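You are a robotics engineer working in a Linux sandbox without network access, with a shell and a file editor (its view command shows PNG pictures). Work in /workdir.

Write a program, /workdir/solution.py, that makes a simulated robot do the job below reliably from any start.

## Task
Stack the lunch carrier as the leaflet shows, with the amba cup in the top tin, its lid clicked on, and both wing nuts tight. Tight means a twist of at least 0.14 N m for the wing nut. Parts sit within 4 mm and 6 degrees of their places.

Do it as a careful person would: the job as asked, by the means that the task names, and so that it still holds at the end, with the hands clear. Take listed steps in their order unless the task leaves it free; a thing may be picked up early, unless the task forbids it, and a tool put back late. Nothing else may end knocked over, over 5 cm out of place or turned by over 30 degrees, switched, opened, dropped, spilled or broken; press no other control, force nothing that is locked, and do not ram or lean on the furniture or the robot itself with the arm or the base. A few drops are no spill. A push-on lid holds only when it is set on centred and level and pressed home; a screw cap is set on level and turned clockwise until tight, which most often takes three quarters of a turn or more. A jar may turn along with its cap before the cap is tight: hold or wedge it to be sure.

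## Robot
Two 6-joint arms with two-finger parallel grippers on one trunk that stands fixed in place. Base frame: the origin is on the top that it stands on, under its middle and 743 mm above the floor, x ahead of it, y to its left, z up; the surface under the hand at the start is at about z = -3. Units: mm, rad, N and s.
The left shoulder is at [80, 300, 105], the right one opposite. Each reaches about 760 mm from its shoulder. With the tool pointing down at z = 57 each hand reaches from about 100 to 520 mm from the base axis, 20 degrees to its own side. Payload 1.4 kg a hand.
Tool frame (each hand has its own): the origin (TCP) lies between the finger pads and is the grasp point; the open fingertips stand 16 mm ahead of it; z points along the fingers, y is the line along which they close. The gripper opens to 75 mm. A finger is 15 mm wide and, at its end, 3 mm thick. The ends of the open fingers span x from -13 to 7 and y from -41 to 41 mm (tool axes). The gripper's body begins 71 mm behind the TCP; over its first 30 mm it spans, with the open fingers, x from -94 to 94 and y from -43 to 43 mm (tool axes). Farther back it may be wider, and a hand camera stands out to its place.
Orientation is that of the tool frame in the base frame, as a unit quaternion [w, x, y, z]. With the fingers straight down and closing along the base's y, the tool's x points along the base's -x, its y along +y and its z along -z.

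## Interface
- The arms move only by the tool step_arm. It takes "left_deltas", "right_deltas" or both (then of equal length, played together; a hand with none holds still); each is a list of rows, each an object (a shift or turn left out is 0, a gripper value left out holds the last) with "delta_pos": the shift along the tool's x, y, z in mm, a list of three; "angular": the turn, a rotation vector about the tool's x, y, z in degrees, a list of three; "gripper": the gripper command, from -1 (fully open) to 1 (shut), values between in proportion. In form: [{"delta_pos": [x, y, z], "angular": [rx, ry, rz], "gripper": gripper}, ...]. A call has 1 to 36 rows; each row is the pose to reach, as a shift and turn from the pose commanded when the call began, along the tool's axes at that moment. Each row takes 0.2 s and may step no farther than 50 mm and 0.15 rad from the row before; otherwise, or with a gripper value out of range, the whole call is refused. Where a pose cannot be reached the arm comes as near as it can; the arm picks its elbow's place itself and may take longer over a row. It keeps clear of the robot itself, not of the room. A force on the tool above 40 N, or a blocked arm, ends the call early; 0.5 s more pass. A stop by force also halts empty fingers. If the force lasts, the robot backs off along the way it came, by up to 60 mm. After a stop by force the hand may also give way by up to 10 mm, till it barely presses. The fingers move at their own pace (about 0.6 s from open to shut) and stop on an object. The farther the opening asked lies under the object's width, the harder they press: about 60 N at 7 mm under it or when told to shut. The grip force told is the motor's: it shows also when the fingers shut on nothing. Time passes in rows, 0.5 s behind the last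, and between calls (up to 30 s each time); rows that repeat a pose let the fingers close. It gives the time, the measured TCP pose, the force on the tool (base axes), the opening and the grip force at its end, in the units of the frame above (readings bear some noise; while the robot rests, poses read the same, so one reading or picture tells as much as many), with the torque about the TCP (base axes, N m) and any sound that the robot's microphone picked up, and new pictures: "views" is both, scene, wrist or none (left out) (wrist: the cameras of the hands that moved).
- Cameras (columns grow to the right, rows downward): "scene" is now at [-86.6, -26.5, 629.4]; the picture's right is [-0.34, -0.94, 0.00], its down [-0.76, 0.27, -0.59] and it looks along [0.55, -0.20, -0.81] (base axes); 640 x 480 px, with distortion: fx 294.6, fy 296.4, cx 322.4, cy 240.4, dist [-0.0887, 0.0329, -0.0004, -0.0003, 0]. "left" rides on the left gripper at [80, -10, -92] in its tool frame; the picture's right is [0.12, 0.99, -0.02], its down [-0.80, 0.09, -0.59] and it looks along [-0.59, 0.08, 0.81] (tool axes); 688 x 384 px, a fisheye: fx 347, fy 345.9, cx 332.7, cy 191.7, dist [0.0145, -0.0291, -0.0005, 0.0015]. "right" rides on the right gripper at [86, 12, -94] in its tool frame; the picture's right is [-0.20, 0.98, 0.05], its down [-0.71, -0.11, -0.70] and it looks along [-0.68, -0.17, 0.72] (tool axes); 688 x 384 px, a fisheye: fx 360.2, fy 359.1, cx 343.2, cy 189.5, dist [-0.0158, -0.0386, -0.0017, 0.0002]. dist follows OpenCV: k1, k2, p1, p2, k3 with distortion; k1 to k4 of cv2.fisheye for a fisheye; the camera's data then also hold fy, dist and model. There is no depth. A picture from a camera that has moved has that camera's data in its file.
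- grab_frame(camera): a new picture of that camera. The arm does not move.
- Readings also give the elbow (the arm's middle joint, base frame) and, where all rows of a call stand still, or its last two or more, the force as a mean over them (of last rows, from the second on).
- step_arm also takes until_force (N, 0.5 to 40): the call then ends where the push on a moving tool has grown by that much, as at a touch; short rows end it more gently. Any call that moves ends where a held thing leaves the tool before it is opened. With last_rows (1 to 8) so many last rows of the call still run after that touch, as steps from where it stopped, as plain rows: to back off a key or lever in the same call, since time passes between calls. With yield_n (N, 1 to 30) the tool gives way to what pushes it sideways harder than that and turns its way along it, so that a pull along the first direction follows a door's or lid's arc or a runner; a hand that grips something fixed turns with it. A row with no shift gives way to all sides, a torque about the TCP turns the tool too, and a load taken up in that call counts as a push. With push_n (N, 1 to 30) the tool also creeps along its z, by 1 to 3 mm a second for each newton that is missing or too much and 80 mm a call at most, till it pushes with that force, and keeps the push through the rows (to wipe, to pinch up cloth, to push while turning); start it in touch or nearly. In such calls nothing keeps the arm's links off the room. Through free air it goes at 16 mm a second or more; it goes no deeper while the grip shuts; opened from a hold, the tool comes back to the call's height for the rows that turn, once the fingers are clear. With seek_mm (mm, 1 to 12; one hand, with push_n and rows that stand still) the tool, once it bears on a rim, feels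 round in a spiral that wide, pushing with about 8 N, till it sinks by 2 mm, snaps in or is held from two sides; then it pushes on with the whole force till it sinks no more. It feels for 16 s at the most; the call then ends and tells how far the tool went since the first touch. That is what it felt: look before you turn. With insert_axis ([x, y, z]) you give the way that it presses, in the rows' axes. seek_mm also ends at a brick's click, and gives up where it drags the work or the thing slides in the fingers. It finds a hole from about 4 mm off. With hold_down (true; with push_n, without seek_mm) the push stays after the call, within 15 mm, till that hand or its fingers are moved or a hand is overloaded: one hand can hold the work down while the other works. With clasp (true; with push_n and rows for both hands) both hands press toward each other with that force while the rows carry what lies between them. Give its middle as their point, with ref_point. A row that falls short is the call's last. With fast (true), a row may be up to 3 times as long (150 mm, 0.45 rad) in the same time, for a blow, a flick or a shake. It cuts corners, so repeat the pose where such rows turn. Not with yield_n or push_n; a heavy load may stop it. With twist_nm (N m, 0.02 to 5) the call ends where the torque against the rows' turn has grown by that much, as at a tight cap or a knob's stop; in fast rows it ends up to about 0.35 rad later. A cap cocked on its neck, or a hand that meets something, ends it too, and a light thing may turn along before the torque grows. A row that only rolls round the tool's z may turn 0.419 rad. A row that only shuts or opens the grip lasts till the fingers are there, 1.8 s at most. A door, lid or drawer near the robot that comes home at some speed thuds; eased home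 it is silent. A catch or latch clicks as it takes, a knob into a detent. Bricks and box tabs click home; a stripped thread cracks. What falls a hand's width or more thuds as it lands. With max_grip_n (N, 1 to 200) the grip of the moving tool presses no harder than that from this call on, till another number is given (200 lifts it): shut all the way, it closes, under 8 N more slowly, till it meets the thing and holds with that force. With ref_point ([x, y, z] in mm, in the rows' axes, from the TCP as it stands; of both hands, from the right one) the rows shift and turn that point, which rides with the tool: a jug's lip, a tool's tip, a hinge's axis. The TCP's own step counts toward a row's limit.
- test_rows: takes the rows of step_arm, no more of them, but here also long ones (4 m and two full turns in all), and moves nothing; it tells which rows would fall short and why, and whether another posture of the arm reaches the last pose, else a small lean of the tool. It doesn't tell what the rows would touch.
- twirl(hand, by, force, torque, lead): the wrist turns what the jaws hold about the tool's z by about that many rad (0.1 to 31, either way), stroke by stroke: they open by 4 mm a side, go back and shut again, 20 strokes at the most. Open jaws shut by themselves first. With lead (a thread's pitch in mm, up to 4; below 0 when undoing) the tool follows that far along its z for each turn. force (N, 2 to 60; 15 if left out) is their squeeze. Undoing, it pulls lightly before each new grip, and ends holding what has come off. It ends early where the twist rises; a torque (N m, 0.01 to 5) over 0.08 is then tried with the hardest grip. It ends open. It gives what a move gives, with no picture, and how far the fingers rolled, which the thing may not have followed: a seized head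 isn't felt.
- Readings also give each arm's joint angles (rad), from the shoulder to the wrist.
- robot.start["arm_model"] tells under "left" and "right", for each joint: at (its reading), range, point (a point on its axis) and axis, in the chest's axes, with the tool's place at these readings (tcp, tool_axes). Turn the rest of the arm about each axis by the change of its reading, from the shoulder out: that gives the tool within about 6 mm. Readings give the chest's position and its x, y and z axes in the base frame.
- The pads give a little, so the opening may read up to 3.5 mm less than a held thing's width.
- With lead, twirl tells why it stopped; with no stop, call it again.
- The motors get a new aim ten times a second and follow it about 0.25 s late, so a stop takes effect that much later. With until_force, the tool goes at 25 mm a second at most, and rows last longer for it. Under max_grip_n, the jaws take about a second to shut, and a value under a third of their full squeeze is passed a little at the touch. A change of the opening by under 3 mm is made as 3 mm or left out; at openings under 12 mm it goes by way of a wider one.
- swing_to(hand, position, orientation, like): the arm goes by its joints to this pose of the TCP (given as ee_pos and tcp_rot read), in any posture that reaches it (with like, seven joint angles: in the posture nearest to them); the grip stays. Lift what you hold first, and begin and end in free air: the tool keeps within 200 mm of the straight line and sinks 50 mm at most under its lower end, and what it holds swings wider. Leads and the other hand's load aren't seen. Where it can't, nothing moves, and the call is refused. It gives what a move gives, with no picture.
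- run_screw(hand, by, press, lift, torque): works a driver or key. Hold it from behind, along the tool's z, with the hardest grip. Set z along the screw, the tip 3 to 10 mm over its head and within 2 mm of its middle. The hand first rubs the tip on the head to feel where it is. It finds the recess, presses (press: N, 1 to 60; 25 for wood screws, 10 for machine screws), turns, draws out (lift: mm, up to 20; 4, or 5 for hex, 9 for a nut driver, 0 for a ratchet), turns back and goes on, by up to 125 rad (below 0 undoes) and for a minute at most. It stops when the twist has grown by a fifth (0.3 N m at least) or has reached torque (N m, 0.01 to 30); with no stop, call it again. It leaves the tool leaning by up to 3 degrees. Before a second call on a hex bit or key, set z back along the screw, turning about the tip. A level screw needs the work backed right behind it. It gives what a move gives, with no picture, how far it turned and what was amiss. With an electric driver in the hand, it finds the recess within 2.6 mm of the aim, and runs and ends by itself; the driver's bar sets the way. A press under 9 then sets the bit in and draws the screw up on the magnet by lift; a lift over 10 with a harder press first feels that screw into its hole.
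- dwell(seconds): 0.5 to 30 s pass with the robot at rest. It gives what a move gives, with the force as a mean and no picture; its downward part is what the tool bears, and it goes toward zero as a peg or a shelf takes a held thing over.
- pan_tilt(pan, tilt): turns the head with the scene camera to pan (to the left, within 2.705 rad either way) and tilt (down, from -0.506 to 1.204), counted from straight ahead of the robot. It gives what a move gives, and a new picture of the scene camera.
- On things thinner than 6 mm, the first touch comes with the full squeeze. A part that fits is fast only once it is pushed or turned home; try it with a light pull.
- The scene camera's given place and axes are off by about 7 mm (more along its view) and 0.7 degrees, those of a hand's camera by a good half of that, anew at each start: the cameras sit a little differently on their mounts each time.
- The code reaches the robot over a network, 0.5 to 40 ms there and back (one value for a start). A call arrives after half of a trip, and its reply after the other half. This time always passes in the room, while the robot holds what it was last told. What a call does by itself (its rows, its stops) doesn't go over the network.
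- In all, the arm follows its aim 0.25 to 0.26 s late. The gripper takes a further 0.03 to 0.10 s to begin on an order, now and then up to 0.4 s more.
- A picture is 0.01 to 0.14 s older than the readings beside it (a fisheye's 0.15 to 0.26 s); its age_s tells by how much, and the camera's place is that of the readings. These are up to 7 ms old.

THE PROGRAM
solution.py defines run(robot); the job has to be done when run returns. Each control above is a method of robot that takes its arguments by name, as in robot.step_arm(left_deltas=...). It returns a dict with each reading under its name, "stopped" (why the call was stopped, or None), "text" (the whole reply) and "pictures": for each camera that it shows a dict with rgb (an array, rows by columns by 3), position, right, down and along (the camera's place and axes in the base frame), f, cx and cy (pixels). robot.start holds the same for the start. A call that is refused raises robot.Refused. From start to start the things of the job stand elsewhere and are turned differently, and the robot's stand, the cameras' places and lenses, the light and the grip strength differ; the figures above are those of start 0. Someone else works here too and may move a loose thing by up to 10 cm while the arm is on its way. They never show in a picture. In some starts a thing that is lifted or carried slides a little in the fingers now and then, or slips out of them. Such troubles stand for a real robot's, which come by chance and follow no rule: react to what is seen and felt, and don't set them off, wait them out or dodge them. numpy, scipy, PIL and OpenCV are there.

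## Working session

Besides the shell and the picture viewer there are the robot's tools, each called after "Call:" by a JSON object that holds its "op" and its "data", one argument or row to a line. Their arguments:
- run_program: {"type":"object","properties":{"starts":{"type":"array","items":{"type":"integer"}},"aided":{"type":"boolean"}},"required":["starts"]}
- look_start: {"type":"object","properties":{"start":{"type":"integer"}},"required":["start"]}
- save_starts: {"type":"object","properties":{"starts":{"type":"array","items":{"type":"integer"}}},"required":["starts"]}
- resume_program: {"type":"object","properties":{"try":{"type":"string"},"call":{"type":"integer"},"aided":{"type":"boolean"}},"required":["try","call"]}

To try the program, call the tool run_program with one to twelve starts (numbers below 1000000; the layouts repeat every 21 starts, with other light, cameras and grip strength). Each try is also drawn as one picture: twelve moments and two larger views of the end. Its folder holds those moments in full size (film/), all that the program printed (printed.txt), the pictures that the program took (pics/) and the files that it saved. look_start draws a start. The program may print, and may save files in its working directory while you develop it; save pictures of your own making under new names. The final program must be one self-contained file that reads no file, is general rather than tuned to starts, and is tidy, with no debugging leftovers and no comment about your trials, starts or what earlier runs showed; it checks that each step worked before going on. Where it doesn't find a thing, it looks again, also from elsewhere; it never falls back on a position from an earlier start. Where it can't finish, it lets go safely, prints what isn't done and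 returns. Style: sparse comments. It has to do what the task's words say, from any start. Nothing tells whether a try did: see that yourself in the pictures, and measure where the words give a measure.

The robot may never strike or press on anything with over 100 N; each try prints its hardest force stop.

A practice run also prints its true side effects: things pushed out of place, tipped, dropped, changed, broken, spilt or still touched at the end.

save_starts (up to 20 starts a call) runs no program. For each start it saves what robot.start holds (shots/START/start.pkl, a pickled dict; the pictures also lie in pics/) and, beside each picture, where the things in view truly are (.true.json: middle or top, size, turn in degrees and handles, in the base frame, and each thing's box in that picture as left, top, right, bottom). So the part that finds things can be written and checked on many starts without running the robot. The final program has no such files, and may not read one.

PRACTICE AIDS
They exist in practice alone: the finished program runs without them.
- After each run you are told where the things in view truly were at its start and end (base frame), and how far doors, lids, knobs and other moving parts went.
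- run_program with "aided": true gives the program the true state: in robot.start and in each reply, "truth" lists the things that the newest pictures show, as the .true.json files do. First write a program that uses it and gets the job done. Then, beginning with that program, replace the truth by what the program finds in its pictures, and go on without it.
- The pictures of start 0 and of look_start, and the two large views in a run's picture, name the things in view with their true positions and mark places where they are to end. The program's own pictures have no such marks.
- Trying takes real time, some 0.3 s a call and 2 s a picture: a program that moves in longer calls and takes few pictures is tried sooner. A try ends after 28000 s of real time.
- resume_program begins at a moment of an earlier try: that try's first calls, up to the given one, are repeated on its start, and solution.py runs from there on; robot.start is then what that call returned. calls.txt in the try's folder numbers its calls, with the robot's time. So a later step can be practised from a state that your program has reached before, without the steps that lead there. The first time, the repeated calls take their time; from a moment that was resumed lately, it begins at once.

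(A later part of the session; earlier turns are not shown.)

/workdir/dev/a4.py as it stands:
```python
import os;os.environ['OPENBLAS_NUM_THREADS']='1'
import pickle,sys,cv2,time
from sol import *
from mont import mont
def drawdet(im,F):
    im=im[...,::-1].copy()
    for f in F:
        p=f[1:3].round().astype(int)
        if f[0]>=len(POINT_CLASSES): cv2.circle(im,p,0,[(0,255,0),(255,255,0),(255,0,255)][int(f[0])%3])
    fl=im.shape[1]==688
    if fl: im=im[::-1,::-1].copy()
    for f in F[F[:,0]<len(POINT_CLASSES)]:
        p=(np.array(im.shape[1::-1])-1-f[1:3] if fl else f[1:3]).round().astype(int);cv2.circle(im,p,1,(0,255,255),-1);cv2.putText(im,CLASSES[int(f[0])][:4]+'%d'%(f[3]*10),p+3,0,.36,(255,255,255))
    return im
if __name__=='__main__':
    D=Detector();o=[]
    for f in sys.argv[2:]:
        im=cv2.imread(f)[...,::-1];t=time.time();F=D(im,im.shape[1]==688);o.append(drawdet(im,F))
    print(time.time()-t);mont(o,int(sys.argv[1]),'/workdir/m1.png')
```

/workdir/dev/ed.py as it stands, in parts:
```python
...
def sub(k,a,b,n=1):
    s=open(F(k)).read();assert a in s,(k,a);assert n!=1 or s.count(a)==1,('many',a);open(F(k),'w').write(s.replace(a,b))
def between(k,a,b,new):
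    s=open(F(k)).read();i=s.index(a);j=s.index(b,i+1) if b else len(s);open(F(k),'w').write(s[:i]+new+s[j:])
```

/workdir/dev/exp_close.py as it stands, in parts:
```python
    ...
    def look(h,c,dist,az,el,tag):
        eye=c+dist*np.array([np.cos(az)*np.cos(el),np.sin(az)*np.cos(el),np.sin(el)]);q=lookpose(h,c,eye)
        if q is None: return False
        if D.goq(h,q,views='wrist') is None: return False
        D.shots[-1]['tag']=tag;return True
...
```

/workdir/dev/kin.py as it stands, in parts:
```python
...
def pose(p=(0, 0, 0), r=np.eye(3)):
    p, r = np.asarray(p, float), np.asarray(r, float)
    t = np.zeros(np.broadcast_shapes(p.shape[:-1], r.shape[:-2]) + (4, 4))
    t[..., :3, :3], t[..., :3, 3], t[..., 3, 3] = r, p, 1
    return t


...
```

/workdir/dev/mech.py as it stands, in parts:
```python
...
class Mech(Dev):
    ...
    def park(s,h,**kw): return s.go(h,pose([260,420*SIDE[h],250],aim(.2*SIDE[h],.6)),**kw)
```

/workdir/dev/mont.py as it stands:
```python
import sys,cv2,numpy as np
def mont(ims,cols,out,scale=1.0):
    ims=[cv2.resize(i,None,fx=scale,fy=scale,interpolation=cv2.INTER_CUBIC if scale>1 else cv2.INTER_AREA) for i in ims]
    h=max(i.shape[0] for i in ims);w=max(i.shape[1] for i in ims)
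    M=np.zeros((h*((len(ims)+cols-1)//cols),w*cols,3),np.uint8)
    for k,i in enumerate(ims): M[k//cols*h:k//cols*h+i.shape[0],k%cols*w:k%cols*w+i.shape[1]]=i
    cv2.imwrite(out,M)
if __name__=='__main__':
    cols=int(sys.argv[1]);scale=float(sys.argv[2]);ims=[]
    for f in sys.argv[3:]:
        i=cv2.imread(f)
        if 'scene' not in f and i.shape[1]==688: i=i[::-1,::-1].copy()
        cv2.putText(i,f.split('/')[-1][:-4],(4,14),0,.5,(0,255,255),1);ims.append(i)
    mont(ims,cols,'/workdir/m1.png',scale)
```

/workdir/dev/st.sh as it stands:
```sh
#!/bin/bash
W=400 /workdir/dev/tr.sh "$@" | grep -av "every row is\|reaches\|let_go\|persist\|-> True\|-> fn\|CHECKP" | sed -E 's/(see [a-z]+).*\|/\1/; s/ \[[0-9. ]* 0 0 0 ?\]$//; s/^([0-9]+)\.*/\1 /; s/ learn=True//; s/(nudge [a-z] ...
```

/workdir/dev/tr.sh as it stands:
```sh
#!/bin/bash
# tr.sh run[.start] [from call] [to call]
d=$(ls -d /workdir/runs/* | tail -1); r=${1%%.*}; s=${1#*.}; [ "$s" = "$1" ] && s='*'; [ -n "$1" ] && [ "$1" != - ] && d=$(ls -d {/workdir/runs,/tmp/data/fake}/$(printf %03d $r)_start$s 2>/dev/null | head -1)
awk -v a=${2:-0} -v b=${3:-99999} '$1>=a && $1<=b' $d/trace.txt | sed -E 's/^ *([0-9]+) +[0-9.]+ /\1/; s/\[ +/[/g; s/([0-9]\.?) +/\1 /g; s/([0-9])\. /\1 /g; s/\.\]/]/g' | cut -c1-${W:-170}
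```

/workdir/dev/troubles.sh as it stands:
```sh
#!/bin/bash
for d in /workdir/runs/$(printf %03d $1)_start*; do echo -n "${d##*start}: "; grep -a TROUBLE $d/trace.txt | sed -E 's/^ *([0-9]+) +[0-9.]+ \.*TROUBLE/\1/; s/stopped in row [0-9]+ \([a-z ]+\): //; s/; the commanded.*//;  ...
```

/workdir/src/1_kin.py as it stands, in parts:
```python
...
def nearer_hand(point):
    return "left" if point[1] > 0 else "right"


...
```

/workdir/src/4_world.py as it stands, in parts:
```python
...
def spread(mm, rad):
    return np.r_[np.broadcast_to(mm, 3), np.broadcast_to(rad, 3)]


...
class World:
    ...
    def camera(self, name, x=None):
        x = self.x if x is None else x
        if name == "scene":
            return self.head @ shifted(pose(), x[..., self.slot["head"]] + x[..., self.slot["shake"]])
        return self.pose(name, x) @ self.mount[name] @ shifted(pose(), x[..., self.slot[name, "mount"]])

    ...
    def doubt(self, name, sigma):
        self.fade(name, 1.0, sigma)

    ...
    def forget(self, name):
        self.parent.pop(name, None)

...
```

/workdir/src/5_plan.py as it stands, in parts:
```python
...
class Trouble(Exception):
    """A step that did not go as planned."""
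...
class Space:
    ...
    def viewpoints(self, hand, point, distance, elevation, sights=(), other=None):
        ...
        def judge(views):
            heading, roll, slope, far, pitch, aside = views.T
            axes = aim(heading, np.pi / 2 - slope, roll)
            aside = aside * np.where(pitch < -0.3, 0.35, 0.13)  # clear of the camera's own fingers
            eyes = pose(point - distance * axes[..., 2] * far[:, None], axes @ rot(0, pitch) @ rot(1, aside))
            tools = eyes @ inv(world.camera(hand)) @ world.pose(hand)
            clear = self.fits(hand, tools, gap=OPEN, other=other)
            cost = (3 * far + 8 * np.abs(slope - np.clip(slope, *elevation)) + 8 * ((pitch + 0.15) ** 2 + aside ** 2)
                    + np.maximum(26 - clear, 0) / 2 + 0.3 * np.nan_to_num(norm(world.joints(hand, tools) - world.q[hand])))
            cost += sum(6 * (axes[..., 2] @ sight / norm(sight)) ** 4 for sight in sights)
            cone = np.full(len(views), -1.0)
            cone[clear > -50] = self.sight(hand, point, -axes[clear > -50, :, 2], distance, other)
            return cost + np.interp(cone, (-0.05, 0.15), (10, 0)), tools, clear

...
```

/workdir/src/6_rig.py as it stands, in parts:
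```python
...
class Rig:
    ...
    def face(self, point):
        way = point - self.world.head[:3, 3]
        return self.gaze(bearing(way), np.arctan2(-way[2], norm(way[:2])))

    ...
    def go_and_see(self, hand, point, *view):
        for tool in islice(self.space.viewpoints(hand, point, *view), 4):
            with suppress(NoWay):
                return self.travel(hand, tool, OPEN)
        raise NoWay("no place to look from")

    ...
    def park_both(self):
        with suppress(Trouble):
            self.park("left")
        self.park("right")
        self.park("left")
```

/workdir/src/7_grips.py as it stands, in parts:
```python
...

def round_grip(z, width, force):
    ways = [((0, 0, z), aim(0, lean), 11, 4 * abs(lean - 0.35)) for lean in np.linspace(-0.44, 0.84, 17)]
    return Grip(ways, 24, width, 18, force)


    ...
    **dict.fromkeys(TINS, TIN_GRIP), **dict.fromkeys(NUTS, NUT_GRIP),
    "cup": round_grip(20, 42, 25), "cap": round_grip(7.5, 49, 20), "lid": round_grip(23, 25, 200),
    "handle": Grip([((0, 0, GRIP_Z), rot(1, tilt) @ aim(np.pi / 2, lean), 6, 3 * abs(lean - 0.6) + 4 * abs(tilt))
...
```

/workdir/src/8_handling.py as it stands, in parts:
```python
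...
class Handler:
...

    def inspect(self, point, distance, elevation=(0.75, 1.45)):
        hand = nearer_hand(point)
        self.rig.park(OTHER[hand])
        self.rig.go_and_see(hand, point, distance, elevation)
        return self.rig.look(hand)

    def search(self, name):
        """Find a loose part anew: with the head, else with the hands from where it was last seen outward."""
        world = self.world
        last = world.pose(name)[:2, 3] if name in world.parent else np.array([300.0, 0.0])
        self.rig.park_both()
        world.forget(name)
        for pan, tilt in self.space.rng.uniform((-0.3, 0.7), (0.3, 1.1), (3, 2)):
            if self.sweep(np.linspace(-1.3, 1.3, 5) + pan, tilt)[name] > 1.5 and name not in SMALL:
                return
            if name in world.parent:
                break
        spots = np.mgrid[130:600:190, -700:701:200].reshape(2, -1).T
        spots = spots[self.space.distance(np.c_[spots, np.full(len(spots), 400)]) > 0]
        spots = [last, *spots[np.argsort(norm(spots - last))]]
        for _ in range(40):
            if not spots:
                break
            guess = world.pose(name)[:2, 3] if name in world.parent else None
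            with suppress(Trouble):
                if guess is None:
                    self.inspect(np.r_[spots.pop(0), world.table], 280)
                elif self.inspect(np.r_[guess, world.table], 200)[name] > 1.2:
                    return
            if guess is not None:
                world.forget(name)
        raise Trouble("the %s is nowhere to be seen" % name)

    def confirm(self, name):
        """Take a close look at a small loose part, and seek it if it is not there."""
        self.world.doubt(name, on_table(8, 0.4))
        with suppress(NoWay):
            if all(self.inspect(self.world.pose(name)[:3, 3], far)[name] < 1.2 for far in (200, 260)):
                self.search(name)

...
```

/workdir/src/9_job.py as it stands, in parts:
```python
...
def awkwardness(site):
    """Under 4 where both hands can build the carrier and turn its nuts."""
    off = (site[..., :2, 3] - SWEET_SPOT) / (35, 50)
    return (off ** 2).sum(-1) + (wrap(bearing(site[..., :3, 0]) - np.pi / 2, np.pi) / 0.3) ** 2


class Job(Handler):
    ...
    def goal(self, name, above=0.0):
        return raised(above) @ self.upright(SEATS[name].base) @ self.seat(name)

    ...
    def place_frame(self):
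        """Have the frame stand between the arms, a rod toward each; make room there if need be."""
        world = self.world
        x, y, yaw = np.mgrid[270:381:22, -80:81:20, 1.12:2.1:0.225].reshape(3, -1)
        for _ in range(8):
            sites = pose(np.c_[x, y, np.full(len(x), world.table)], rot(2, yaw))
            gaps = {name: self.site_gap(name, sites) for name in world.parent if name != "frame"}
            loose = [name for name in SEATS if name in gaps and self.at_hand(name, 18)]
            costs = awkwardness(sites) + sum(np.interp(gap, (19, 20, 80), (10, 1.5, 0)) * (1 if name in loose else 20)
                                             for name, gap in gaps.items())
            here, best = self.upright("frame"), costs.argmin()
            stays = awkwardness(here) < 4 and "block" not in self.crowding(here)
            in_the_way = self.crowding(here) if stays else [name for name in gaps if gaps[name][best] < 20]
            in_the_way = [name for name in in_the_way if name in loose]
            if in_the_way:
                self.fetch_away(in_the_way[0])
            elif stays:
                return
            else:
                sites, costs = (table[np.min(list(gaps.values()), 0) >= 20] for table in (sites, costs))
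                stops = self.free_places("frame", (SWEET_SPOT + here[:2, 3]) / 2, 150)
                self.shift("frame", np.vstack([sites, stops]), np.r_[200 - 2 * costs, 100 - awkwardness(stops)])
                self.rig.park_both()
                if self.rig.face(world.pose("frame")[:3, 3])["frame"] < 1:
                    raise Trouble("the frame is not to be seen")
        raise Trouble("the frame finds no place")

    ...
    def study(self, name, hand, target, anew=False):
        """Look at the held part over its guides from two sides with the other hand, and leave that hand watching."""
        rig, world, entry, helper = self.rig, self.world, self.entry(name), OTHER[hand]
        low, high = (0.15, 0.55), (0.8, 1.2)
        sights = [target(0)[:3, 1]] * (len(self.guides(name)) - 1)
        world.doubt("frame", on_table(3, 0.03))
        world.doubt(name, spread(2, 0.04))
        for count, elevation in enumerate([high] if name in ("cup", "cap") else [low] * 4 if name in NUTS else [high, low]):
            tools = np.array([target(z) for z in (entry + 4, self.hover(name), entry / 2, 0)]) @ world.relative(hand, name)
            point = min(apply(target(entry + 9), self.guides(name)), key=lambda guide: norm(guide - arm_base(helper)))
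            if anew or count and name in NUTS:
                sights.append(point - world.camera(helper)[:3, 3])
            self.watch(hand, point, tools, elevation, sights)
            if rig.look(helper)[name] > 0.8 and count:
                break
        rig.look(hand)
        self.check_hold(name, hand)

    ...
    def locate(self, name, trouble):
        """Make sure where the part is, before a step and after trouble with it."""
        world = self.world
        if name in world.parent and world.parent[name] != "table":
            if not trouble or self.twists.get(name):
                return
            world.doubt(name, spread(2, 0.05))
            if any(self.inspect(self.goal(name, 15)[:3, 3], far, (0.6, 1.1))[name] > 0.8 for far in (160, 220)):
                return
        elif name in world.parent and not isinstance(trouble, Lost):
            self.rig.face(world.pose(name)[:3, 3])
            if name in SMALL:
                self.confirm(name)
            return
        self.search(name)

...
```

```bash
cd /workdir; cat src/4_world.py src/3_parts.py
```

```text
# What is where: one Kalman filter over the arms' errors, the cameras' mounts and the parts

def spread(mm, rad):
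    return np.r_[np.broadcast_to(mm, 3), np.broadcast_to(rad, 3)]


def on_table(mm, rad):
    return spread((mm, mm, 0.2), (0.003, 0.003, rad))


class World:
    ARM_PRIOR = {
        "offset": ((0, 8, 4, 0, 0, 0), (7, 14, 13, 45, 40, 40)),
        "flex": ((0, 0.6, 0.3, 6, 17, 10), (0.1, 0.8, 1.5, 5, 7, 10)),
        "play": ((2.3, 0.8, 0.6, 1.3, 1.5, 1.7), (1, 0.8, 0.8, 1, 1, 1.2)),
        "drift": (0, (2, 2, 2, 4, 4, 4)),
    }
    PLAY = 0.004

    def __init__(self, start):
        self.detect = Detector()
        self.lens = {name: Lens(picture) for name, picture in start["pictures"].items()}
        self.q = {hand: read_joints(hand, start) for hand in SIDE}
        self.gap = {hand: start[hand + "_finger_gap"] for hand in SIDE}
        self.slack = {hand: np.zeros(6) for hand in SIDE}
        self.mount = {hand: inv(fk(hand, self.q[hand])) @ camera_pose(start["pictures"][hand]) for hand in SIDE}
        self.head = camera_pose(start["pictures"]["scene"])
        self.parent, self.local, self.board_points = {}, {}, np.zeros((0, 3))
        self.paint = {name: [PAINTS[name]] for name in TINS}
        blocks = {"scale": (0.97, [0.035]), "table": (-4, [5]),
                  "head": (0, spread(6, 0.012)), "shake": (0, spread(1, 0.003))}
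        for hand in SIDE:
            blocks[hand, "mount"] = 0, spread((3, 3, 6), 0.007)
            blocks[hand, "base"] = 0, spread(20, (0.012, 0.025, 0.002))
            for name, (mean, sigma) in self.ARM_PRIOR.items():
                blocks[hand, name] = np.multiply(mean, 1e-3), np.multiply(sigma, 1e-3)
        blocks.update({name: (0, np.ones(6)) for name in PARTS})
        ends = np.cumsum([len(sigma) for _, sigma in blocks.values()])
        self.slot = {name: slice(end - len(block[1]), end) for (name, block), end in zip(blocks.items(), ends)}
        self.x = np.concatenate([np.broadcast_to(mean, len(sigma)) for mean, sigma in blocks.values()])
        self.cov = np.diag(np.concatenate([sigma for _, sigma in blocks.values()]) ** 2)
        for hand in SIDE:
            self.trust_reading(hand)

    def trust_reading(self, hand):
        """Low in front of its shoulder a hand is within millimetres of its reading, whatever the joints' errors."""
        spots = np.array([(300, 300, 30), (500, 300, 30), (400, 100, 30), (400, 500, 30)]) * (1, SIDE[hand], 1)
        tries = np.vstack([self.x, self.x + 1e-5 * np.eye(len(self.x))])
        miss = (self.tool(hand, ik(hand, pose(spots, DOWN)), tries[:, None])[..., :3, 3] - spots).reshape(len(tries), -1)
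        jac = (miss[1:] - miss[0]).T / 1e-5
        gain = self.cov @ jac.T @ np.linalg.inv(jac @ self.cov @ jac.T + np.diag(np.square([2.5] * 6 + [15, 30, 3] * 2)))
        self.x, self.cov = self.x - gain @ miss[0], self.cov - gain @ jac @ self.cov

    @property
    def scale(self):
        return self.x[self.slot["scale"]][0]

    @property
    def table(self):
        return self.x[self.slot["table"]][0]

    def held(self, hand):
        return next((name for name, parent in self.parent.items() if parent == hand), None)

    def load(self, hand):
        name = self.held(hand)
        return (PARTS[name].mass, apply(self.local[name], 20 * UP)) if name else (0.0, UP)

    def joint_error(self, hand, q, x=None):
        x = self.x if x is None else x
        offset, flex, play, drift = (x[..., self.slot[hand, name]] for name in self.ARM_PRIOR)
        return offset + flex * sum(gravity(hand, q, self.load(hand))) + play * self.slack[hand] + drift

    def stand(self, hand, x=None):
        """How the whole arm lies off its supposed place."""
        x = self.x if x is None else x
        return shifted(pose(arm_base(hand)), x[..., self.slot[hand, "base"]]) @ pose(-arm_base(hand))

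    def tool(self, hand, q, x=None):
        return self.stand(hand, x) @ fk(hand, q + self.joint_error(hand, q, x))

    def joints(self, hand, tool):
        """The readings at which the tool truly stands at these poses."""
        q = ik(hand, inv(self.stand(hand)) @ tool)
        return q - self.joint_error(hand, q)

    def jacobian(self, hand, point):
        q = self.q[hand]
        return jacobian(hand, q + self.joint_error(hand, q), apply(inv(self.stand(hand)), point))

    def pose(self, name, x=None):
        x = self.x if x is None else x
        if name == "table":
            return raised(x[..., self.slot[name]][..., 0])
        if name in SIDE:
            return self.tool(name, self.q[name], x)
        return self.pose(self.parent[name], x) @ shifted(self.local[name], x[..., self.slot[name]])

    def relative(self, name, to):
        return inv(self.pose(to)) @ self.pose(name)

    def camera(self, name, x=None):
        x = self.x if x is None else x
        if name == "scene":
            return self.head @ shifted(pose(), x[..., self.slot["head"]] + x[..., self.slot["shake"]])
        return self.pose(name, x) @ self.mount[name] @ shifted(pose(), x[..., self.slot[name, "mount"]])

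    def fade(self, block, keep, sigma):
        slot = self.slot[block]
        self.x[slot] *= keep
        self.cov[slot] *= np.reshape(keep, (-1, 1))
        self.cov[:, slot] *= keep
        self.cov[slot, slot] += np.diag(np.square(sigma))

    def put(self, name, parent, local, sigma):
        self.parent[name], self.local[name] = parent, local
        self.fade(name, 0.0, sigma)

    def attach(self, name, parent, sigma):
        self.put(name, parent, self.relative(name, parent), sigma)

    def thread(self, name):
        """Take the nut to sit square on its rod, at about the height and turn believed."""
        nut = self.relative(name, "frame")
        place = pose((np.sign(nut[0, 3]) * ROD_X * self.scale, 0, nut[2, 3]), rot(2, bearing(nut[:3, 0])))
        self.put(name, "frame", place, spread((0.2, 0.2, 1), (0.01, 0.01, 0.3)))

    def on_cap(self, point):
        return self.parent.get("cap") == "table" and norm(point[:2] - self.pose("cap")[:2, 3]) < 29

    def lay(self, name, place, yaw, mm, rad):
        """Take the part to rest on the table, or a nut on the cap."""
        height = 9 * self.scale if name in NUTS and self.on_cap(place) else 0
        local = pose((*place[:2], height), rot(2, yaw)) @ PARTS[name].rest
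        sigma = on_table(mm, rad) + (spread((0, 0, 3), (0.1, 0.1, 0)) if name in NUTS + ("block",) else 0)
        self.put(name, "table", local, sigma)
        if not height and any(self.gap_between(name, other) < 2 for other in self.parent
                              if other != name and self.parent[other] == "table"):
            self.doubt(name, spread((0, 0, 12), (0.25, 0.25, 0)))

    def gap_between(self, name, other):
        return PARTS[other].distance(apply(self.relative(name, other), PARTS[name].shell * self.scale) / self.scale).min()

    def settle(self, name, mm, rad):
        flat = self.pose(name) @ inv(PARTS[name].rest)
        self.lay(name, flat[:3, 3], bearing(flat[:3, 0]), mm, rad)

    @contextmanager
    def supposing(self):
        saved = self.x.copy(), self.cov.copy(), dict(self.parent), dict(self.local)
        yield
        self.x, self.cov, self.parent, self.local = saved

    def doubt(self, name, sigma):
        self.fade(name, 1.0, sigma)

    def doubt_height(self, name, mm):
        step = np.r_[self.pose(self.parent[name])[2, :3] * mm, 0, 0, 0]
        self.cov[self.slot[name], self.slot[name]] += np.outer(step, step)

    def forget(self, name):
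        self.parent.pop(name, None)

    def read(self, reply):
        for hand in SIDE:
            q = read_joints(hand, reply)
            step, self.q[hand], self.gap[hand] = q - self.q[hand], q, reply[hand + "_finger_gap"]
            self.slack[hand] = np.clip(self.slack[hand] - step / self.PLAY, -1, 1)
            keep = np.exp(-np.abs(step) / 0.6 - min(norm(step) * 5, 0.06))
            self.fade((hand, "drift"), keep, np.multiply(self.ARM_PRIOR["drift"][1], 1e-3) * np.sqrt(1 - keep ** 2))

    def model(self):
        """Owner, class, place and outline number of everything that a picture may show."""
        rows = []
        for hand in SIDE:
            rows += [(hand, "finger", (1, s * (self.gap[hand] / 2 + 1.3), 15.5), -1) for s in (1, -1)]
        for name in self.parent:
            rows += [(name, label, point, -1) for label, point in PARTS[name].marks]
            for label, line in PARTS[name].lines:
                rows += [(name, label, point, len(rows)) for point in line]
        owner, label, place, outline = zip(*rows)
        return np.array(owner), np.array([CLASSES.index(c) for c in label]), np.array(place), np.array(outline)

    def project(self, camera, owner, place, x):
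        """Pixels, their derivatives by the state, pixels per mm, and which lie ahead of the camera."""
        tries = np.vstack([x, x + 1e-5 * np.eye(len(x))])
        view, points = inv(self.camera(camera, tries)), np.zeros((len(tries), len(place), 3))
        for name in set(owner.tolist()):
            size = 1.0 if name in SIDE else tries[:, self.slot["scale"], None]
            points[:, owner == name] = apply(view @ self.pose(name, tries), place[owner == name] * size)
        lens, at = self.lens[camera], points[0]
        pixel = lens.pixel(at)
        slope = np.stack([lens.pixel(at + d) - pixel for d in 1e-3 * np.eye(3)], -1) / 1e-3
        jac = slope @ (points[1:] - at).transpose(1, 2, 0) / 1e-5
        return pixel, jac, lens.focal[0] / norm(at), lens.shows(at, -60)

    def drop_ray(self, camera, pixel, height):
        eye = self.camera(camera)
        ray = self.lens[camera].ray(pixel) @ eye[:3, :3].T
        return eye[:3, 3] + ray * (self.table + height * self.scale - eye[2, 3]) / np.minimum(ray[..., 2:], -1e-3)

    def match_points(self, camera, found):
        """Pair key points with detections, the surest first; also the state that they suggest."""
        owner, label, place, outline = self.model()
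        marks = np.nonzero(outline < 0)[0]
        pixel, jac, zoom, ahead = self.project(camera, owner[marks], place[marks], self.x)
        i, j = np.nonzero((label[marks, None] == found[:, 0]) & ahead[:, None])
        shift, cov, pairs = np.zeros(len(self.x)), self.cov, []
        while len(i):
            miss = found[j, 1:3] - pixel[i] - jac[i] @ shift
            noise = 2 * point_noise(found[j], zoom[i])[:, None, None] ** 2 * np.eye(2)
            scatter = ((jac.reshape(-1, len(shift)) @ cov).reshape(jac.shape) @ jac.swapaxes(1, 2))[i] + noise
            far = (miss * np.linalg.solve(scatter, miss[..., None])[..., 0]).sum(-1)
            like = found[j, 3] ** 2 * (1 + far / 8) ** -5 / np.sqrt(np.linalg.det(scatter))
            share = like / (np.bincount(i, like)[i] + np.bincount(j, like)[j] - like + 2e-5)
            best = np.argmax(np.where(far < 20, share, 0))
            if far[best] >= 20 or share[best] < 0.55:
                break
            gain = cov @ jac[i[best]].T @ np.linalg.inv(scatter[best])
            shift, cov = shift + gain @ miss[best], cov - gain @ jac[i[best]] @ cov
            pairs.append((marks[i[best]], j[best]))
            rest = (i != i[best]) & (j != j[best])
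            i, j = i[rest], j[rest]
        return np.array(pairs, int).reshape(-1, 2), self.x + shift, cov

    def reconsider(self, camera, found):
        """Allow that an arm, a held part or the frame has jumped, if that explains the picture clearly better."""
        def explained():
            return found[self.match_points(camera, found)[0][:, 1], 3].sum()

        suspects = [(name, spread(8, 0.25)) for name, parent in self.parent.items() if parent in SIDE]
        suspects += [((camera, "drift"), np.full(6, 0.02))] * (camera in SIDE)
        suspects += [("frame", on_table(40, 0.3))] * ("frame" in self.parent.values())
        best = explained() + 1.5, None
        for suspect in suspects:
            if best[0] < found[found[:, 0] < len(POINT_CLASSES), 3].sum():
                with self.supposing():
                    self.doubt(*suspect)
                    best = max(best, (explained(), suspect), key=lambda pair: pair[0])
        if best[1]:
            self.doubt(*best[1])

    def fit_loose(self, name, camera, found, score, spot):
        """How well the key points and the outline fit the part with its first mark at the spot, and its place and turn."""
        part, lens, view = PARTS[name], self.lens[camera], inv(self.camera(camera))
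        zoom = lens.focal[0] / norm(apply(view, spot))
        labels = np.array([CLASSES.index(label) for label, _ in part.marks])
        shape = apply(part.rest, [point for _, point in part.marks]) * self.scale
        yaws = np.arange(0, 2 * np.pi, 0.07)
        places = pose(spot) @ spun(yaws) @ pose(-shape[0])
        miss = norm(lens.pixel(apply(view @ places, shape))[:, :, None] - found[:, 1:3])
        slop = 1.5 + (2 + 0.06 * norm(shape - shape[0])[:, None]) * zoom
        fit = (np.exp(-(miss / slop) ** 2 / 2) * score * (labels[:, None] == found[:, 0])).max(-1).sum(-1)
        best, outline = fit.argmax(), 0.0
        for label, line in part.lines[:1]:
            edge = found[found[:, 0] == CLASSES.index(label), 1:3]
            miss = norm(lens.pixel(apply(view @ places[best], line * self.scale))[:, None] - edge)
            outline = min(2 * (miss < 2.5 + 3 * zoom).any(-1).mean(), 1)
        return fit[best], outline, places[best, :3, 3], yaws[best]

    def plausible(self, name, spot, eye):
        """Whether the part could lie at this spot and be seen there."""
        way = (eye - spot) / norm(eye - spot)
        if name in NUTS and "block" in self.parent:
            if PARTS["block"].distance(apply(inv(self.pose("block")), np.linspace(spot, spot + 80 * way, 20))).min() < -3:
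                return False
        if name in TINS and any(norm((spot - self.pose(other)[:3, 3])[:2]) < 60 for other in self.loose_tins() if other != name):
            return False
        strayed = name in self.parent and norm(spot - self.pose(name)[:3, 3]) > 150
        return on_the_bench(spot) and way[2] > 0.3 and not strayed

    def discover(self, camera, found):
        """Put loose parts where the picture shows them, if that explains it clearly better."""
        pairs = self.match_points(camera, found)[0]
        taken = np.full(len(found), "", object)
        taken[pairs[:, 1]] = self.model()[0][pairs[:, 0]]
        for name in sorted(PARTS, key=self.parent.__contains__):
            if self.parent.get(name, "table") != "table" or name in self.parent.values():
                continue
            (label, mark), known = PARTS[name].marks[0], name in self.parent
            score = found[:, 3] * ((taken == "") | (taken == name))
            best = score[taken == name].sum() + 0.45, None
            shown = found.copy()
            if name in TINS and not known:  # it may pass for a tin that is found already
                shown[np.isin(found[:, 0], [CLASSES.index(other) for other in self.loose_tins()]), 0] = CLASSES.index(label)
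            for row in np.nonzero((shown[:, 0] == CLASSES.index(label)) & (score > 0))[0]:
                spot = self.drop_ray(camera, found[row, 1:3], apply(PARTS[name].rest, mark)[2])
                if self.plausible(name, spot, self.camera(camera)[:3, 3]):
                    fit, outline, place, yaw = self.fit_loose(name, camera, shown, score, spot)
                    merit = fit + outline * (not known)
                    if merit > best[0] and fit + outline > 1.2 * (known or score[row] < 0.45):
                        best = merit, (row, place, yaw, fit - score[row] > 0.25)
            if best[1]:
                row, place, yaw, turned = best[1]
                self.lay(name, place, yaw, 15, 0.2 if turned else 0.9)
                taken[row] = name
                if name in TINS:
                    self.paint[name] = [PAINTS[name]]

    def loose_tins(self):
        return [name for name in TINS if self.parent.get(name) == "table"]

    def note_paint(self, name, camera, rgb):
        """Take the colour of a tin's wall where it faces the camera."""
        lens, eye, place = self.lens[camera], self.camera(camera), self.pose(name)[:3, 3]
        arc = rot(2, bearing(eye[:3, 3] - place) + np.linspace(-0.8, 0.8, 15))[..., 0] * TIN_RADIUS
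        wall = apply(inv(eye), place + np.linspace(arc + 8 * UP, arc + 28 * UP, 5).reshape(-1, 3) * self.scale)
        columns, rows = lens.pixel(wall[lens.shows(wall, 2)]).round().astype(int).T
        if len(rows) >= 20:
            colour = np.log(np.median(rgb[rows, columns], 0) + 3)
            self.paint[name].append([*np.diff(colour), 0.3 * (colour.mean() - np.log(rgb.mean()))])

    def name_tins(self):
        """Deal the loose tins' names out by their paint."""
        names = self.loose_tins()
        tins = [(self.pose(name), self.paint[name]) for name in names]
        unlike = [[norm(np.median(paint, 0) - PAINTS[name]) ** 2 for _, paint in tins] for name in names]
        for new, old in zip(*linear_sum_assignment(np.reshape(unlike, (len(names), len(names))))):
            if new != old:
                place, self.paint[names[new]] = tins[old]
                self.put(names[new], "table", inv(self.pose("table")) @ place, on_table(5, 0.1))

    def see(self, camera, picture):
        """Fit the state to a picture. Gives how much of each part was recognised."""
        found = self.detect(picture["rgb"], camera in SIDE)
        if camera == "scene":
            self.head = camera_pose(picture)
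            self.fade("shake", 0.0, spread(1, 0.003))
        self.reconsider(camera, found)
        self.discover(camera, found)
        pairs, x, cov = self.match_points(camera, found)
        owner, label, place, outline = self.model()
        i, j = pairs.T
        edge = found[(found[:, 0] >= len(POINT_CLASSES)) & (found[:, 0] != CLASSES.index("board"))]
        edge = edge[::len(edge) // 500 + 1]
        for _ in range(5):
            pixel, jac, zoom, ahead = self.project(camera, owner, place, x)
            sigma = point_noise(found[j], zoom[i])
            miss = found[j, 1:3] - pixel[i]
            trust = 1 / (1 + (norm(miss) / sigma) ** 2 / 6)
            k, e, normal = match_outlines(edge, pixel, label, outline, ahead)
            gap = ((edge[e, 1:3] - pixel[k]) * normal).sum(-1)
            across = (normal[:, None] @ jac[k])[:, 0]
            blur = point_noise(edge[e], zoom[k]) ** 2
            close = np.exp(-gap ** 2 / (12 * blur + 12 * ((across @ cov) * across).sum(-1)))
            count = np.bincount(outline[k], close, len(owner))[outline[k]]
            rows = np.vstack([jac[i].reshape(-1, len(x)), across])
            weight = np.r_[np.repeat(trust / sigma ** 2, 2), close / blur * count / (30 + count ** 2 / 12)]
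            cov = np.linalg.solve(np.eye(len(x)) + self.cov @ (rows.T * weight) @ rows, self.cov)
            x = self.x + cov @ (rows.T * weight) @ (np.r_[miss.ravel(), gap] + rows @ (x - self.x))
        self.x, self.cov = x, (cov + cov.T) / 2
        if camera == "scene":
            foot = self.drop_ray(camera, found[found[:, 0] == CLASSES.index("board"), 1:3], 0)
            self.board_points = np.vstack([self.board_points, foot[on_the_bench(foot)]])
        seen = {name: (trust * found[j, 3])[owner[i] == name].sum() + min(close[owner[k] == name].sum() / 25, 2)
                for name in PARTS}
        for name in self.loose_tins():
            if seen[name] > 1.2:
                self.note_paint(name, camera, picture["rgb"])
        self.name_tins()
        return seen


def on_the_bench(point):
    return (np.abs(point[..., 0] - 350) < 480) & (np.abs(point[..., 1]) < 860)


def point_noise(found, zoom):
    return np.sqrt(0.1 + found[:, 4] ** 2 + (0.3 * zoom) ** 2)


def match_outlines(edge, pixel, label, outline, ahead):
    """The nearest outline piece of its class for each edge point: piece, point and the piece's normal."""
    pieces = np.nonzero((outline[:-1] >= 0) & (outline[:-1] == outline[1:]) & ahead[:-1] & ahead[1:])[0]
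    middle = (pixel[pieces] + pixel[pieces + 1]) / 2
    far, nearest = cKDTree(np.c_[label[pieces] * 1e3, middle]).query(edge[:, :3] * (1e3, 1, 1))
    points = np.nonzero(far < 40)[0]
    pieces = pieces[nearest[points]]
    along = pixel[pieces + 1] - pixel[pieces]
    return pieces, points, along[:, ::-1] * (1, -1) / (norm(along)[:, None] + 1e-9)

# The parts, in mm at scale 1, with the origin in the middle of the underside

NUTS = ("nut", "second nut")
SMALL = NUTS + ("cap",)
ROD_X, ROD_TOP, PLATE_TOP = 67.0, 220.7, 6.0
TIN_RADIUS, TIN_HEIGHT, TIN_PITCH, EAR_Z, EAR_HALF = 54.7, 45.6, 42.0, 32.7, 3.2
GRIP_Z, WING_Z = 43.0, 15.0
PAINTS = {  # logarithms of green over red, blue over green, and brightness
    "red": (-0.55, -0.08, -0.21), "green": (0.28, -0.24, -0.2), "blue": (0.15, 0.31, -0.18), "cream": (-0.03, -0.16, 0),
}


def ring(radius, z, count=72):
    return rot(2, np.linspace(0, 2 * np.pi, count))[..., 0] * radius + UP * z


def pair(label, x, y, z):
    return [(label, (x, y, z)), (label, (-x, -y, z))]


def solid(radius, low, high, x=0.0, y=0.0, half=(0.0, 0.0), hollow=False):
    """An upright prism over a rectangle with rounded corners, or only its wall."""
    return x, y, (low + high) / 2, *half, (high - low) / 2, radius, hollow


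class Part:
    def __init__(self, marks, lines, solids, mass=0.0, rest=np.eye(4)):
        self.marks, self.lines, self.solids, self.mass, self.rest = marks, lines, np.array(solids, float), mass, rest
        shell = []
        for x, y, z, a, b, c, radius, _ in self.solids:
            outline = ring(1.0, 0, 25 if radius > 50 else 13 if max(a, b, radius) > 15 else 5)[1:]
            outline = outline * radius + np.sign(outline.round(3)) * (a, b, 0) + (x, y, z)
            shell += [outline + UP * dz for dz in np.linspace(-c, c, int(c / 15) + 2)]
        self.shell = np.unique(np.concatenate(shell).round(2), axis=0)

    def distance(self, points):
        s = self.solids
        off = np.abs(points[..., None, :] - s[:, :3]) - s[:, 3:6]
        across = np.hypot(np.maximum(off[..., 0], 0), np.maximum(off[..., 1], 0)) - s[:, 6]
        across = np.where(s[:, 7] > 0, np.abs(across) - 1.5, across)
        outside = np.hypot(np.maximum(across, 0), np.maximum(off[..., 2], 0))
        return (outside + np.minimum(np.maximum(across, off[..., 2]), 0)).min(-1)


def tin(colour, food_top=29, mass=0.28, extra=()):
    ears = [solid(11.5, EAR_Z - EAR_HALF, EAR_Z + EAR_HALF, x) for x in (ROD_X, -ROD_X)]
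    return Part([(colour, (0, 0, TIN_HEIGHT)), *pair("ear", ROD_X, 0, EAR_Z), *extra],
                [("rim", ring(TIN_RADIUS, TIN_HEIGHT))],
                [solid(TIN_RADIUS, 0, 46, hollow=True), solid(TIN_RADIUS, 0, food_top), *ears], mass)


NUT = Part([("nut", (0, 0, 8)), ("hub", (0, 0, 0)), *pair("wing", 12, 0, WING_Z)], [],
           [solid(6.5, 0, 10), solid(1.7, 5, 18.4, half=(14, 0))], rest=pose((0, 8, 6.5), rot(0, np.pi / 2)))
PARTS = {
    "frame": Part([("frame", (0, 0, PLATE_TOP)), *pair("tip", ROD_X, 0, ROD_TOP), *pair("foot", ROD_X, 0, PLATE_TOP)],
                  [("plate", ring(59.7, PLATE_TOP - 0.3)),
                   *[("rod", np.linspace((x, 0, 9), (x, 0, ROD_TOP - 2), 50)) for x in (ROD_X, -ROD_X)]],
                  [solid(60, 0, PLATE_TOP), solid(11, 0, PLATE_TOP, half=(ROD_X, 0)),
                   solid(2.8, 0, ROD_TOP, ROD_X), solid(2.8, 0, ROD_TOP, -ROD_X)], 0.25),
    "red": tin("red"), "green": tin("green"), "blue": tin("blue"),
    "cream": tin("cream", 14, 0.17, [("well", (0, 0, 14))]),
    "cup": Part([("cup", (0, 0, 27))], [("cuprim", ring(20.2, 27, 48))], [solid(21, 0, 27)], 0.04),
    "cap": Part([("cap", (0, 0, 9.4))], [("capedge", ring(24.3, 9.2, 48))], [solid(24.5, 0, 9.4)]),
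    "lid": Part([("knob", (0, 0, 30))], [("plate", ring(56, 4.6))],
                [solid(56, 0, 7), solid(36, 0, 13), solid(13, 0, 30)], 0.09),
    "handle": Part([("grip", (0, 0, GRIP_Z)), *pair("eye", ROD_X, 0, 3.2), *pair("gripend", 0, 32, GRIP_Z)], [],
                   [solid(11, 0, 6, half=(ROD_X, 0)), solid(7, 0, 6, half=(0, 41)), solid(3, 0, 46, y=42),
                    solid(3, 0, 46, y=-42), solid(8, 35, 51, half=(0, 26))], 0.07),
    NUTS[0]: NUT, NUTS[1]: NUT,
    "block": Part(pair("block", 44, 0, 16), [], [solid(4, 0, 22, half=(52, 18)), solid(4, 0, 45, half=(52, 9))]),
}
```

```bash
cd /workdir/dev; cat ed.py replay.py | head -120; cat view.py | head -60
```

```text
import glob
def F(k): return glob.glob('/workdir/src/%s_*.py'%k)[0] if isinstance(k,int) else '/workdir/dev/'+k
def sub(k,a,b,n=1):
    s=open(F(k)).read();assert a in s,(k,a);assert n!=1 or s.count(a)==1,('many',a);open(F(k),'w').write(s.replace(a,b))
def between(k,a,b,new):
    s=open(F(k)).read();i=s.index(a);j=s.index(b,i+1) if b else len(s);open(F(k),'w').write(s[:i]+new+s[j:])
"""Re-runs the filter over a logged run. replay(run, until, oracle) yields (n, world, event)."""
from logs import *
import h,types,hashlib
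from h import S
TAG=hashlib.md5(WEIGHTS.encode()).hexdigest()[:6]
class Cache:
    def __init__(s,run):
        s.f='/tmp/data/det/%s_%s.pkl'%(os.path.basename(path(run))[:-4],TAG);s.d=pickle.load(open(s.f,'rb')) if os.path.exists(s.f) else {};s.D=Detector();s.new=0
    def get(s,n,cam,pic):
        if n not in s.d: s.d[n]=s.D(dec(pic)['rgb'],cam!='scene').astype(np.float32);s.new+=1
        return s.d[n].astype(float)
    def save(s):
        if s.new: pickle.dump(s.d,open(s.f,'wb'));s.new=0
def replay(run,until=1e9,oracle=0,out=os.devnull):
    tap=S.tap=types.SimpleNamespace(n=-1,t=0,truth=[],dump=lambda *a:None);S.out=open(out,'w');S.oracle=oracle;C=Cache(run);S.inner=0
    try:
        for e in events(run):
            if e[0]=='call':
                if tap.n>=until: break
                tap.n+=1;r=e[3];tap.t=r.get('t',0)
                if r['pictures']: tap.truth=r.get('truth') or []
                if tap.n==0:
                    job=Job(types.SimpleNamespace(start={**r,'pictures':{c:dec(p) for c,p in r['pictures'].items()}}));w=job.world
                    w.detect=lambda *a:C.get(tap.n,e[1],r['pictures'][e[1]])
            elif e[0]=='op':
                try: getattr(w,e[1])(*((r,) if e[1]=='read' else e[2]))
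                except KeyError: pass
            elif e[0]=='see':
                seen=w.see(e[1],dec(r['pictures'][e[1]]) if w.loose_tins() or tap.n<30 else r['pictures'][e[1]])
                P=e[2]['poses'];d=lambda a,b:min(norm((w.pose(a)-P[b])[:3,3]),60) if a in w.parent and b in P else 60
                if d(*NUTS)+d(*NUTS[::-1])<sum(d(n,n) for n in NUTS)-20:
                    a,b=NUTS;i=np.arange(len(w.x));i[w.slot[a]],i[w.slot[b]]=i[w.slot[b]].copy(),i[w.slot[a]].copy();w.x=w.x[i];w.cov=w.cov[i][:,i]
                    for D in('parent','local'): setattr(w,D,{{a:b,b:a}.get(k,k):v for k,v in getattr(w,D).items()})
                if tap.n in(4,14): job.space.find_board();job.space.widen()
                yield tap.n,job,e,seen
    finally: C.save()
def at(run,n,oracle=1):
    for _,job,_,_ in replay(run,n,oracle): pass
    return job
"""view.py RUN COLS MODE(m model,d detections,- none; z = zoom on centre) calls..."""
from logs import *
from mont import mont
from a4 import drawdet
Z=shots(sys.argv[1]);mode=sys.argv[3];D=Detector();o=[]
want=[]
for a in sys.argv[4:]:
    if ':' in a: a=[int(x) for x in a.split(':')];want+=[s for s in Z if a[0]<=s['n']<=a[1]][::a[2] if len(a)>2 else 1]
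    else: want+=[min(Z,key=lambda s:abs(s['n']-int(a)))]
for s in want:
    p=dec(s['pic']);im=p['rgb'].copy();L=Lens(p);fl=s['cam']!='scene';V=inv(s['camera']);z=2 if 'z' in mode else 1
    im=drawdet(im,D(im,fl) if 'd' in mode else np.zeros((0,5)));im=cv2.resize(im,None,fx=z,fy=z,interpolation=cv2.INTER_CUBIC)
    im=(255*(im/255)**.75).astype(np.uint8)
    def px(P):
        u=L.pixel(P);return (((L.size-1-u if fl else u)+.5)*z-.5)
    if 'm' in mode:
        for n,T in s['poses'].items():
            if n in SIDE: g=s['reply'][n+'_finger_gap'];M=np.array([(1,k*(g/2+1.3),15.5) for k in(1,-1)]);lines=[]
            else: M=np.array([q for _,q in PARTS[n].marks])*s['scale'];lines=PARTS[n].lines
            P=apply(V@T,M)
            for u in px(P[L.shows(P)]): cv2.circle(im,(u*16).astype(int),32,(0,0,255),1,cv2.LINE_AA,4)
            for _,l in lines:
                P=apply(V@T,l[::2]*s['scale'])
                for u in px(P[L.shows(P)]): cv2.circle(im,(u*16).astype(int),6,(0,255,0),-1,cv2.LINE_AA,4)
    if z>1:
        H,W=p['rgb'].shape[:2];c=np.array([W,H]);foc=os.environ.get('F');foc=foc or next((n for n,q in s['parent'].items() if q in SIDE),s['cam'] if fl else None)
        if foc in s['poses']: c=px(apply(V@s['poses'][foc],[0,0,10.]))
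        x,y=np.clip(c-[W/2,H/2],0,[W,H]).astype(int);im=im[y:y+H,x:x+W]
        if 'c' in mode: im=im[:,(W-344)//2:(W+344)//2]
    im=np.ascontiguousarray(im);cv2.putText(im,'%d %s'%(s['n'],s['cam']),(4,16),0,.55,(0,255,255));o.append(im)
mont(o,int(sys.argv[2]),'/workdir/m1.png')
```

```bash
cd /workdir/dev; ./troubles.sh 38 2>&1 | cut -c1-170 | head -90
```

```text
212: 71 red is not to be seen;356 cup moved;
213: 485 cap does not sit in its place;525 no place to look from;534 no place to look from;562 cap is nowhere to be seen;604 no place to look from;622 no place to look fr
214: 
215: 231 blue moved;
216: 
217: 52 held thing left tool;209 no free way for left arm;209 no free way for left arm;209 no free way for left arm;209 no free way for left arm;209 no free way for left 
218: 
220: 292 frame finds no place;563 frame finds no place;829 frame finds no place;1104 frame finds no place;1377 frame finds no place;1655 frame finds no place;1926 frame f
224: 
227: 256 held thing left tool;398 cup moved;
228: 87 held thing left tool;320 held thing left tool;576 held thing left tool;707 held thing left tool;735 fingers missed nut;971 no place to look from;
230: 157 held thing left tool;734 no place to look from;746 no place to look from;771 second nut is nowhere to be seen;803 no place to look from;
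```

```bash
cd /workdir/dev; ./st.sh 38.230 690 715 2>&1 | cut -c1-200 | head -40; python3 view.py 038.230 2 md 698 700 708 710
```

```text
690 jaws R 41.9;691  -> 41.7;691 withdraw R [0 0 1];691 slide R T[300 -48 257]/-135;693 see R frame[-5.3 -0.6 -2.1 1 ] nut[-4.4 0.7 -0.4 -1.2];694 see L frame[-5.1 -1.1 -2.1 0.5] nut[-4.7 0.3 -0.3 -0.
```

View /workdir/m1.png

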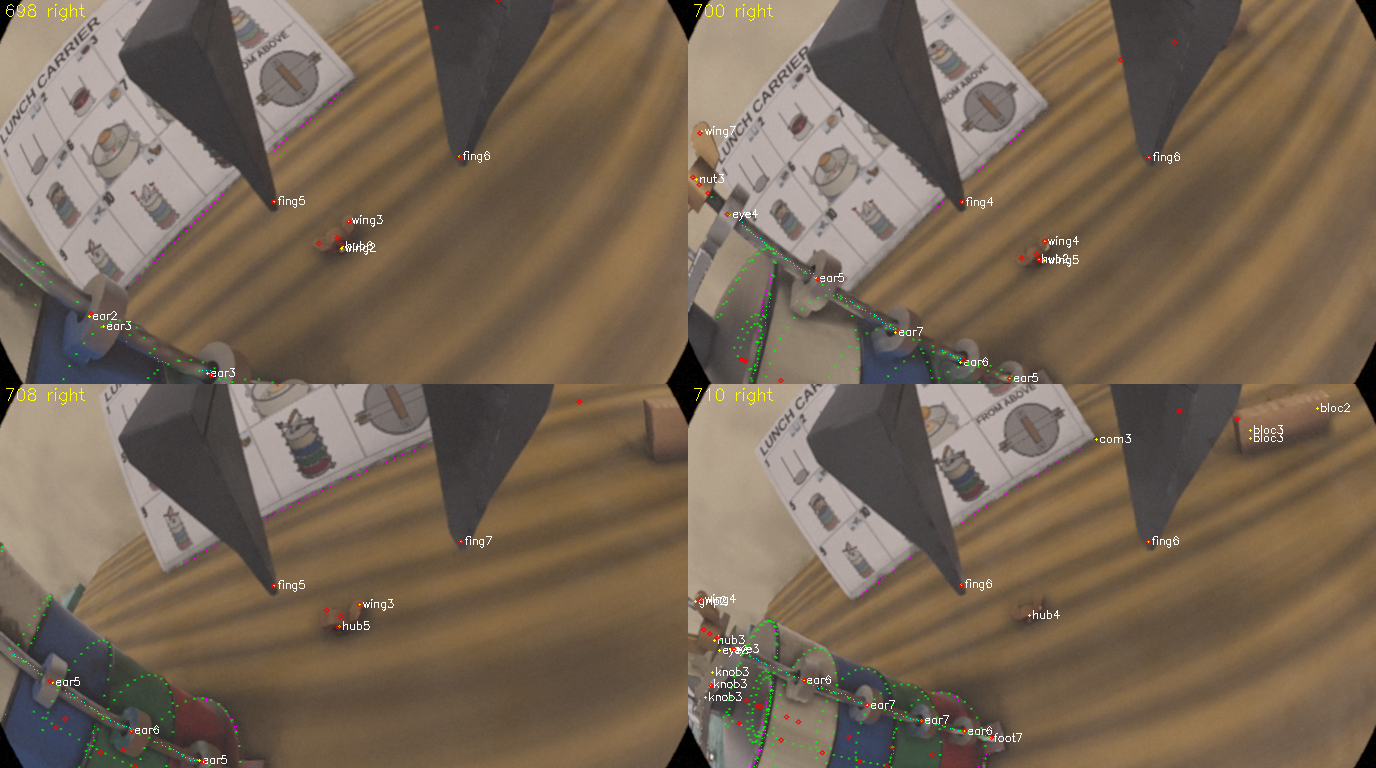

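```bash
cd /workdir/dev; python3 - <<'EOF'
from ed import *
# 1 frame site
sub(9,'''        for _ in range(8):
            sites = pose(np.c_[x, y, np.full(len(x), world.table)], rot(2, yaw))
''','''        bearable = 4
        for _ in range(10):
            sites = pose(np.c_[x, y, np.full(len(x), world.table)], rot(2, yaw))
            sites = sites[awkwardness(sites) < 3.6]
''')
sub(9,'stays = awkwardness(here) < 4 and','stays = awkwardness(here) < bearable and')
sub(9,'''                self.rig.park_both()
                if self.rig.face(world.pose("frame")''','''                bearable = min(bearable + 0.7, 6)
                self.rig.park_both()
                if self.rig.face(world.pose("frame")''')
# 2 grips
sub(7,'''def round_grip(z, width, force):
    ways = [((0, 0, z), aim(0, lean), 11, 4 * abs(lean - 0.35)) for lean in np.linspace(-0.44, 0.84, 17)]
''','''def round_grip(z, width, force, most_lean):
    ways = [((0, 0, z), aim(0, lean), 11, 4 * abs(lean - 0.32) + 40 * max(lean - most_lean, 0))
            for lean in np.linspace(-0.44, 0.84, 17)]
''')
sub(7,'round_grip(20, 42, 25), "cap": round_grip(7.5, 49, 20), "lid": round_grip(23, 25, 200)','round_grip(20, 42, 25, 0.52), "cap": round_grip(7.5, 49, 20, 0.5), "lid": round_grip(23, 25, 200, 1)')
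# 3 views
sub(5,'cost = (3 * far + 8 * np.abs(slope','cost = (3 * far + 14 * np.abs(slope')
sub(9,'low, high = (0.15, 0.55), (0.8, 1.2)','low, high = (0.15, 0.55), (0.75, 1.2)')
sub(9,'''        for count, elevation in enumerate([high] if name in ("cup", "cap") else [low] * 4 if name in NUTS else [high, low]):
''','''        views = [high] if name in ("cup", "cap", "lid") else [low] * 4 if name in NUTS else [high, low]
        for count, elevation in enumerate(views):
''')
# 4, 5 looking again
sub(8,'''    def inspect(self, point, distance, elevation=(0.75, 1.45)):
        hand = nearer_hand(point)
        self.rig.park(OTHER[hand])
        self.rig.go_and_see(hand, point, distance, elevation)
        return self.rig.look(hand)
''','''    def inspect(self, point, distance, elevation=(0.75, 1.45), sights=()):
        hand = nearer_hand(point)
        self.rig.park(OTHER[hand])
        self.rig.go_and_see(hand, point, distance, elevation, sights)
        return self.rig.look(hand)

    def lies_there(self, name):
        """Look at a loose part from close by, and from other sides while it shows only faintly."""
        world, sights, seen = self.world, [], 0
        for far in (200, 170, 240):
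            point = world.pose(name)[:3, 3]
            seen = 0.6 * seen + self.inspect(point, far, sights=sights)[name]
            if seen > 1.2 or sights and seen < 0.3:
                break
            sights.append(point - world.camera(nearer_hand(point))[:3, 3])
        return seen > 1.2
''')
between(8,'''            guess = world.pose(name)[:2, 3] if name in world.parent else None''','''        raise Trouble("the %s is nowhere''','''            guessed = name in world.parent
            with suppress(Trouble):
                if not guessed:
                    self.inspect(np.r_[spots.pop(0), world.table], 280)
                elif self.lies_there(name):
                    return
            if guessed:
                world.forget(name)
''')
sub(8,'''            if all(self.inspect(self.world.pose(name)[:3, 3], far)[name] < 1.2 for far in (200, 260)):
''','''            if not self.lies_there(name):
''')
sub(9,'''            world.doubt(name, spread(2, 0.05))
            if any(self.inspect(self.goal(name, 15)[:3, 3], far, (0.6, 1.1))[name] > 0.8 for far in (160, 220)):
                return
''','''            for far, mm in ((160, 2), (220, 10), (190, 25)):
                world.doubt(name, spread((mm, mm, mm / 3 + 1), mm / 80 + 0.03))
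                if self.inspect(self.goal(name, 15)[:3, 3], far, (0.6, 1.1))[name] > 0.8:
                    return
''')
EOF
grep -n "inspect\|confirm" h.py e8.py | head -20; python3 eng.py 38 nut 2>&1 | cut -c1-220 | head -50
```

```text
212 nu0@666 el0.06/-0.03 d225 s2.9/1.0 e1.3 | se0@791 el-0.59/0.46 d171 s3.2/1.7 e1.4
213 
214 nu0@645 el-0.50/0.54 d221 s3.5/1.4 e2.6 | se0@741 el-0.50/0.11 d232 s3.2/0.8 e2.5 | se1@761 el-0.56/0.11 d231 s3.3/0.7 e1.5
215 nu0@692 el-0.58/0.53 d168 s3.4/2.1 e2.0 | se0@782 el-0.51/1.06 d223 s3.4/1.0 e1.7
216 nu0@649 el-0.56/1.04 d156 s3.3/1.9 e1.8 | se0@728 el1.04/0.51 d205 s2.6/2.5 e1.1
217 nu0@803 el0.12/0.65 d160 s0.0/2.1 e0.7 | se0@916 el-0.48/1.14 d156 s3.2/1.9 e0.7
218 
220 
224 nu0@678 el0.01/0.55 d151 s0.0/1.9 e0.4 | se0@782 el-0.53/1.18 d174 s3.1/1.5 e1.2
227 
228 nu0@827 el-0.48/0.52 d231 s3.2/2.4 e1.1 | se0@959 el-0.05/-0.02 d151 s2.6/0.7 e0.7
230 nu0@666 el-0.54/0.51 d215 s2.8/1.8 e2.4 | se0@882 el-0.48/0.94 d172 s2.9/1.4 e1.1
```

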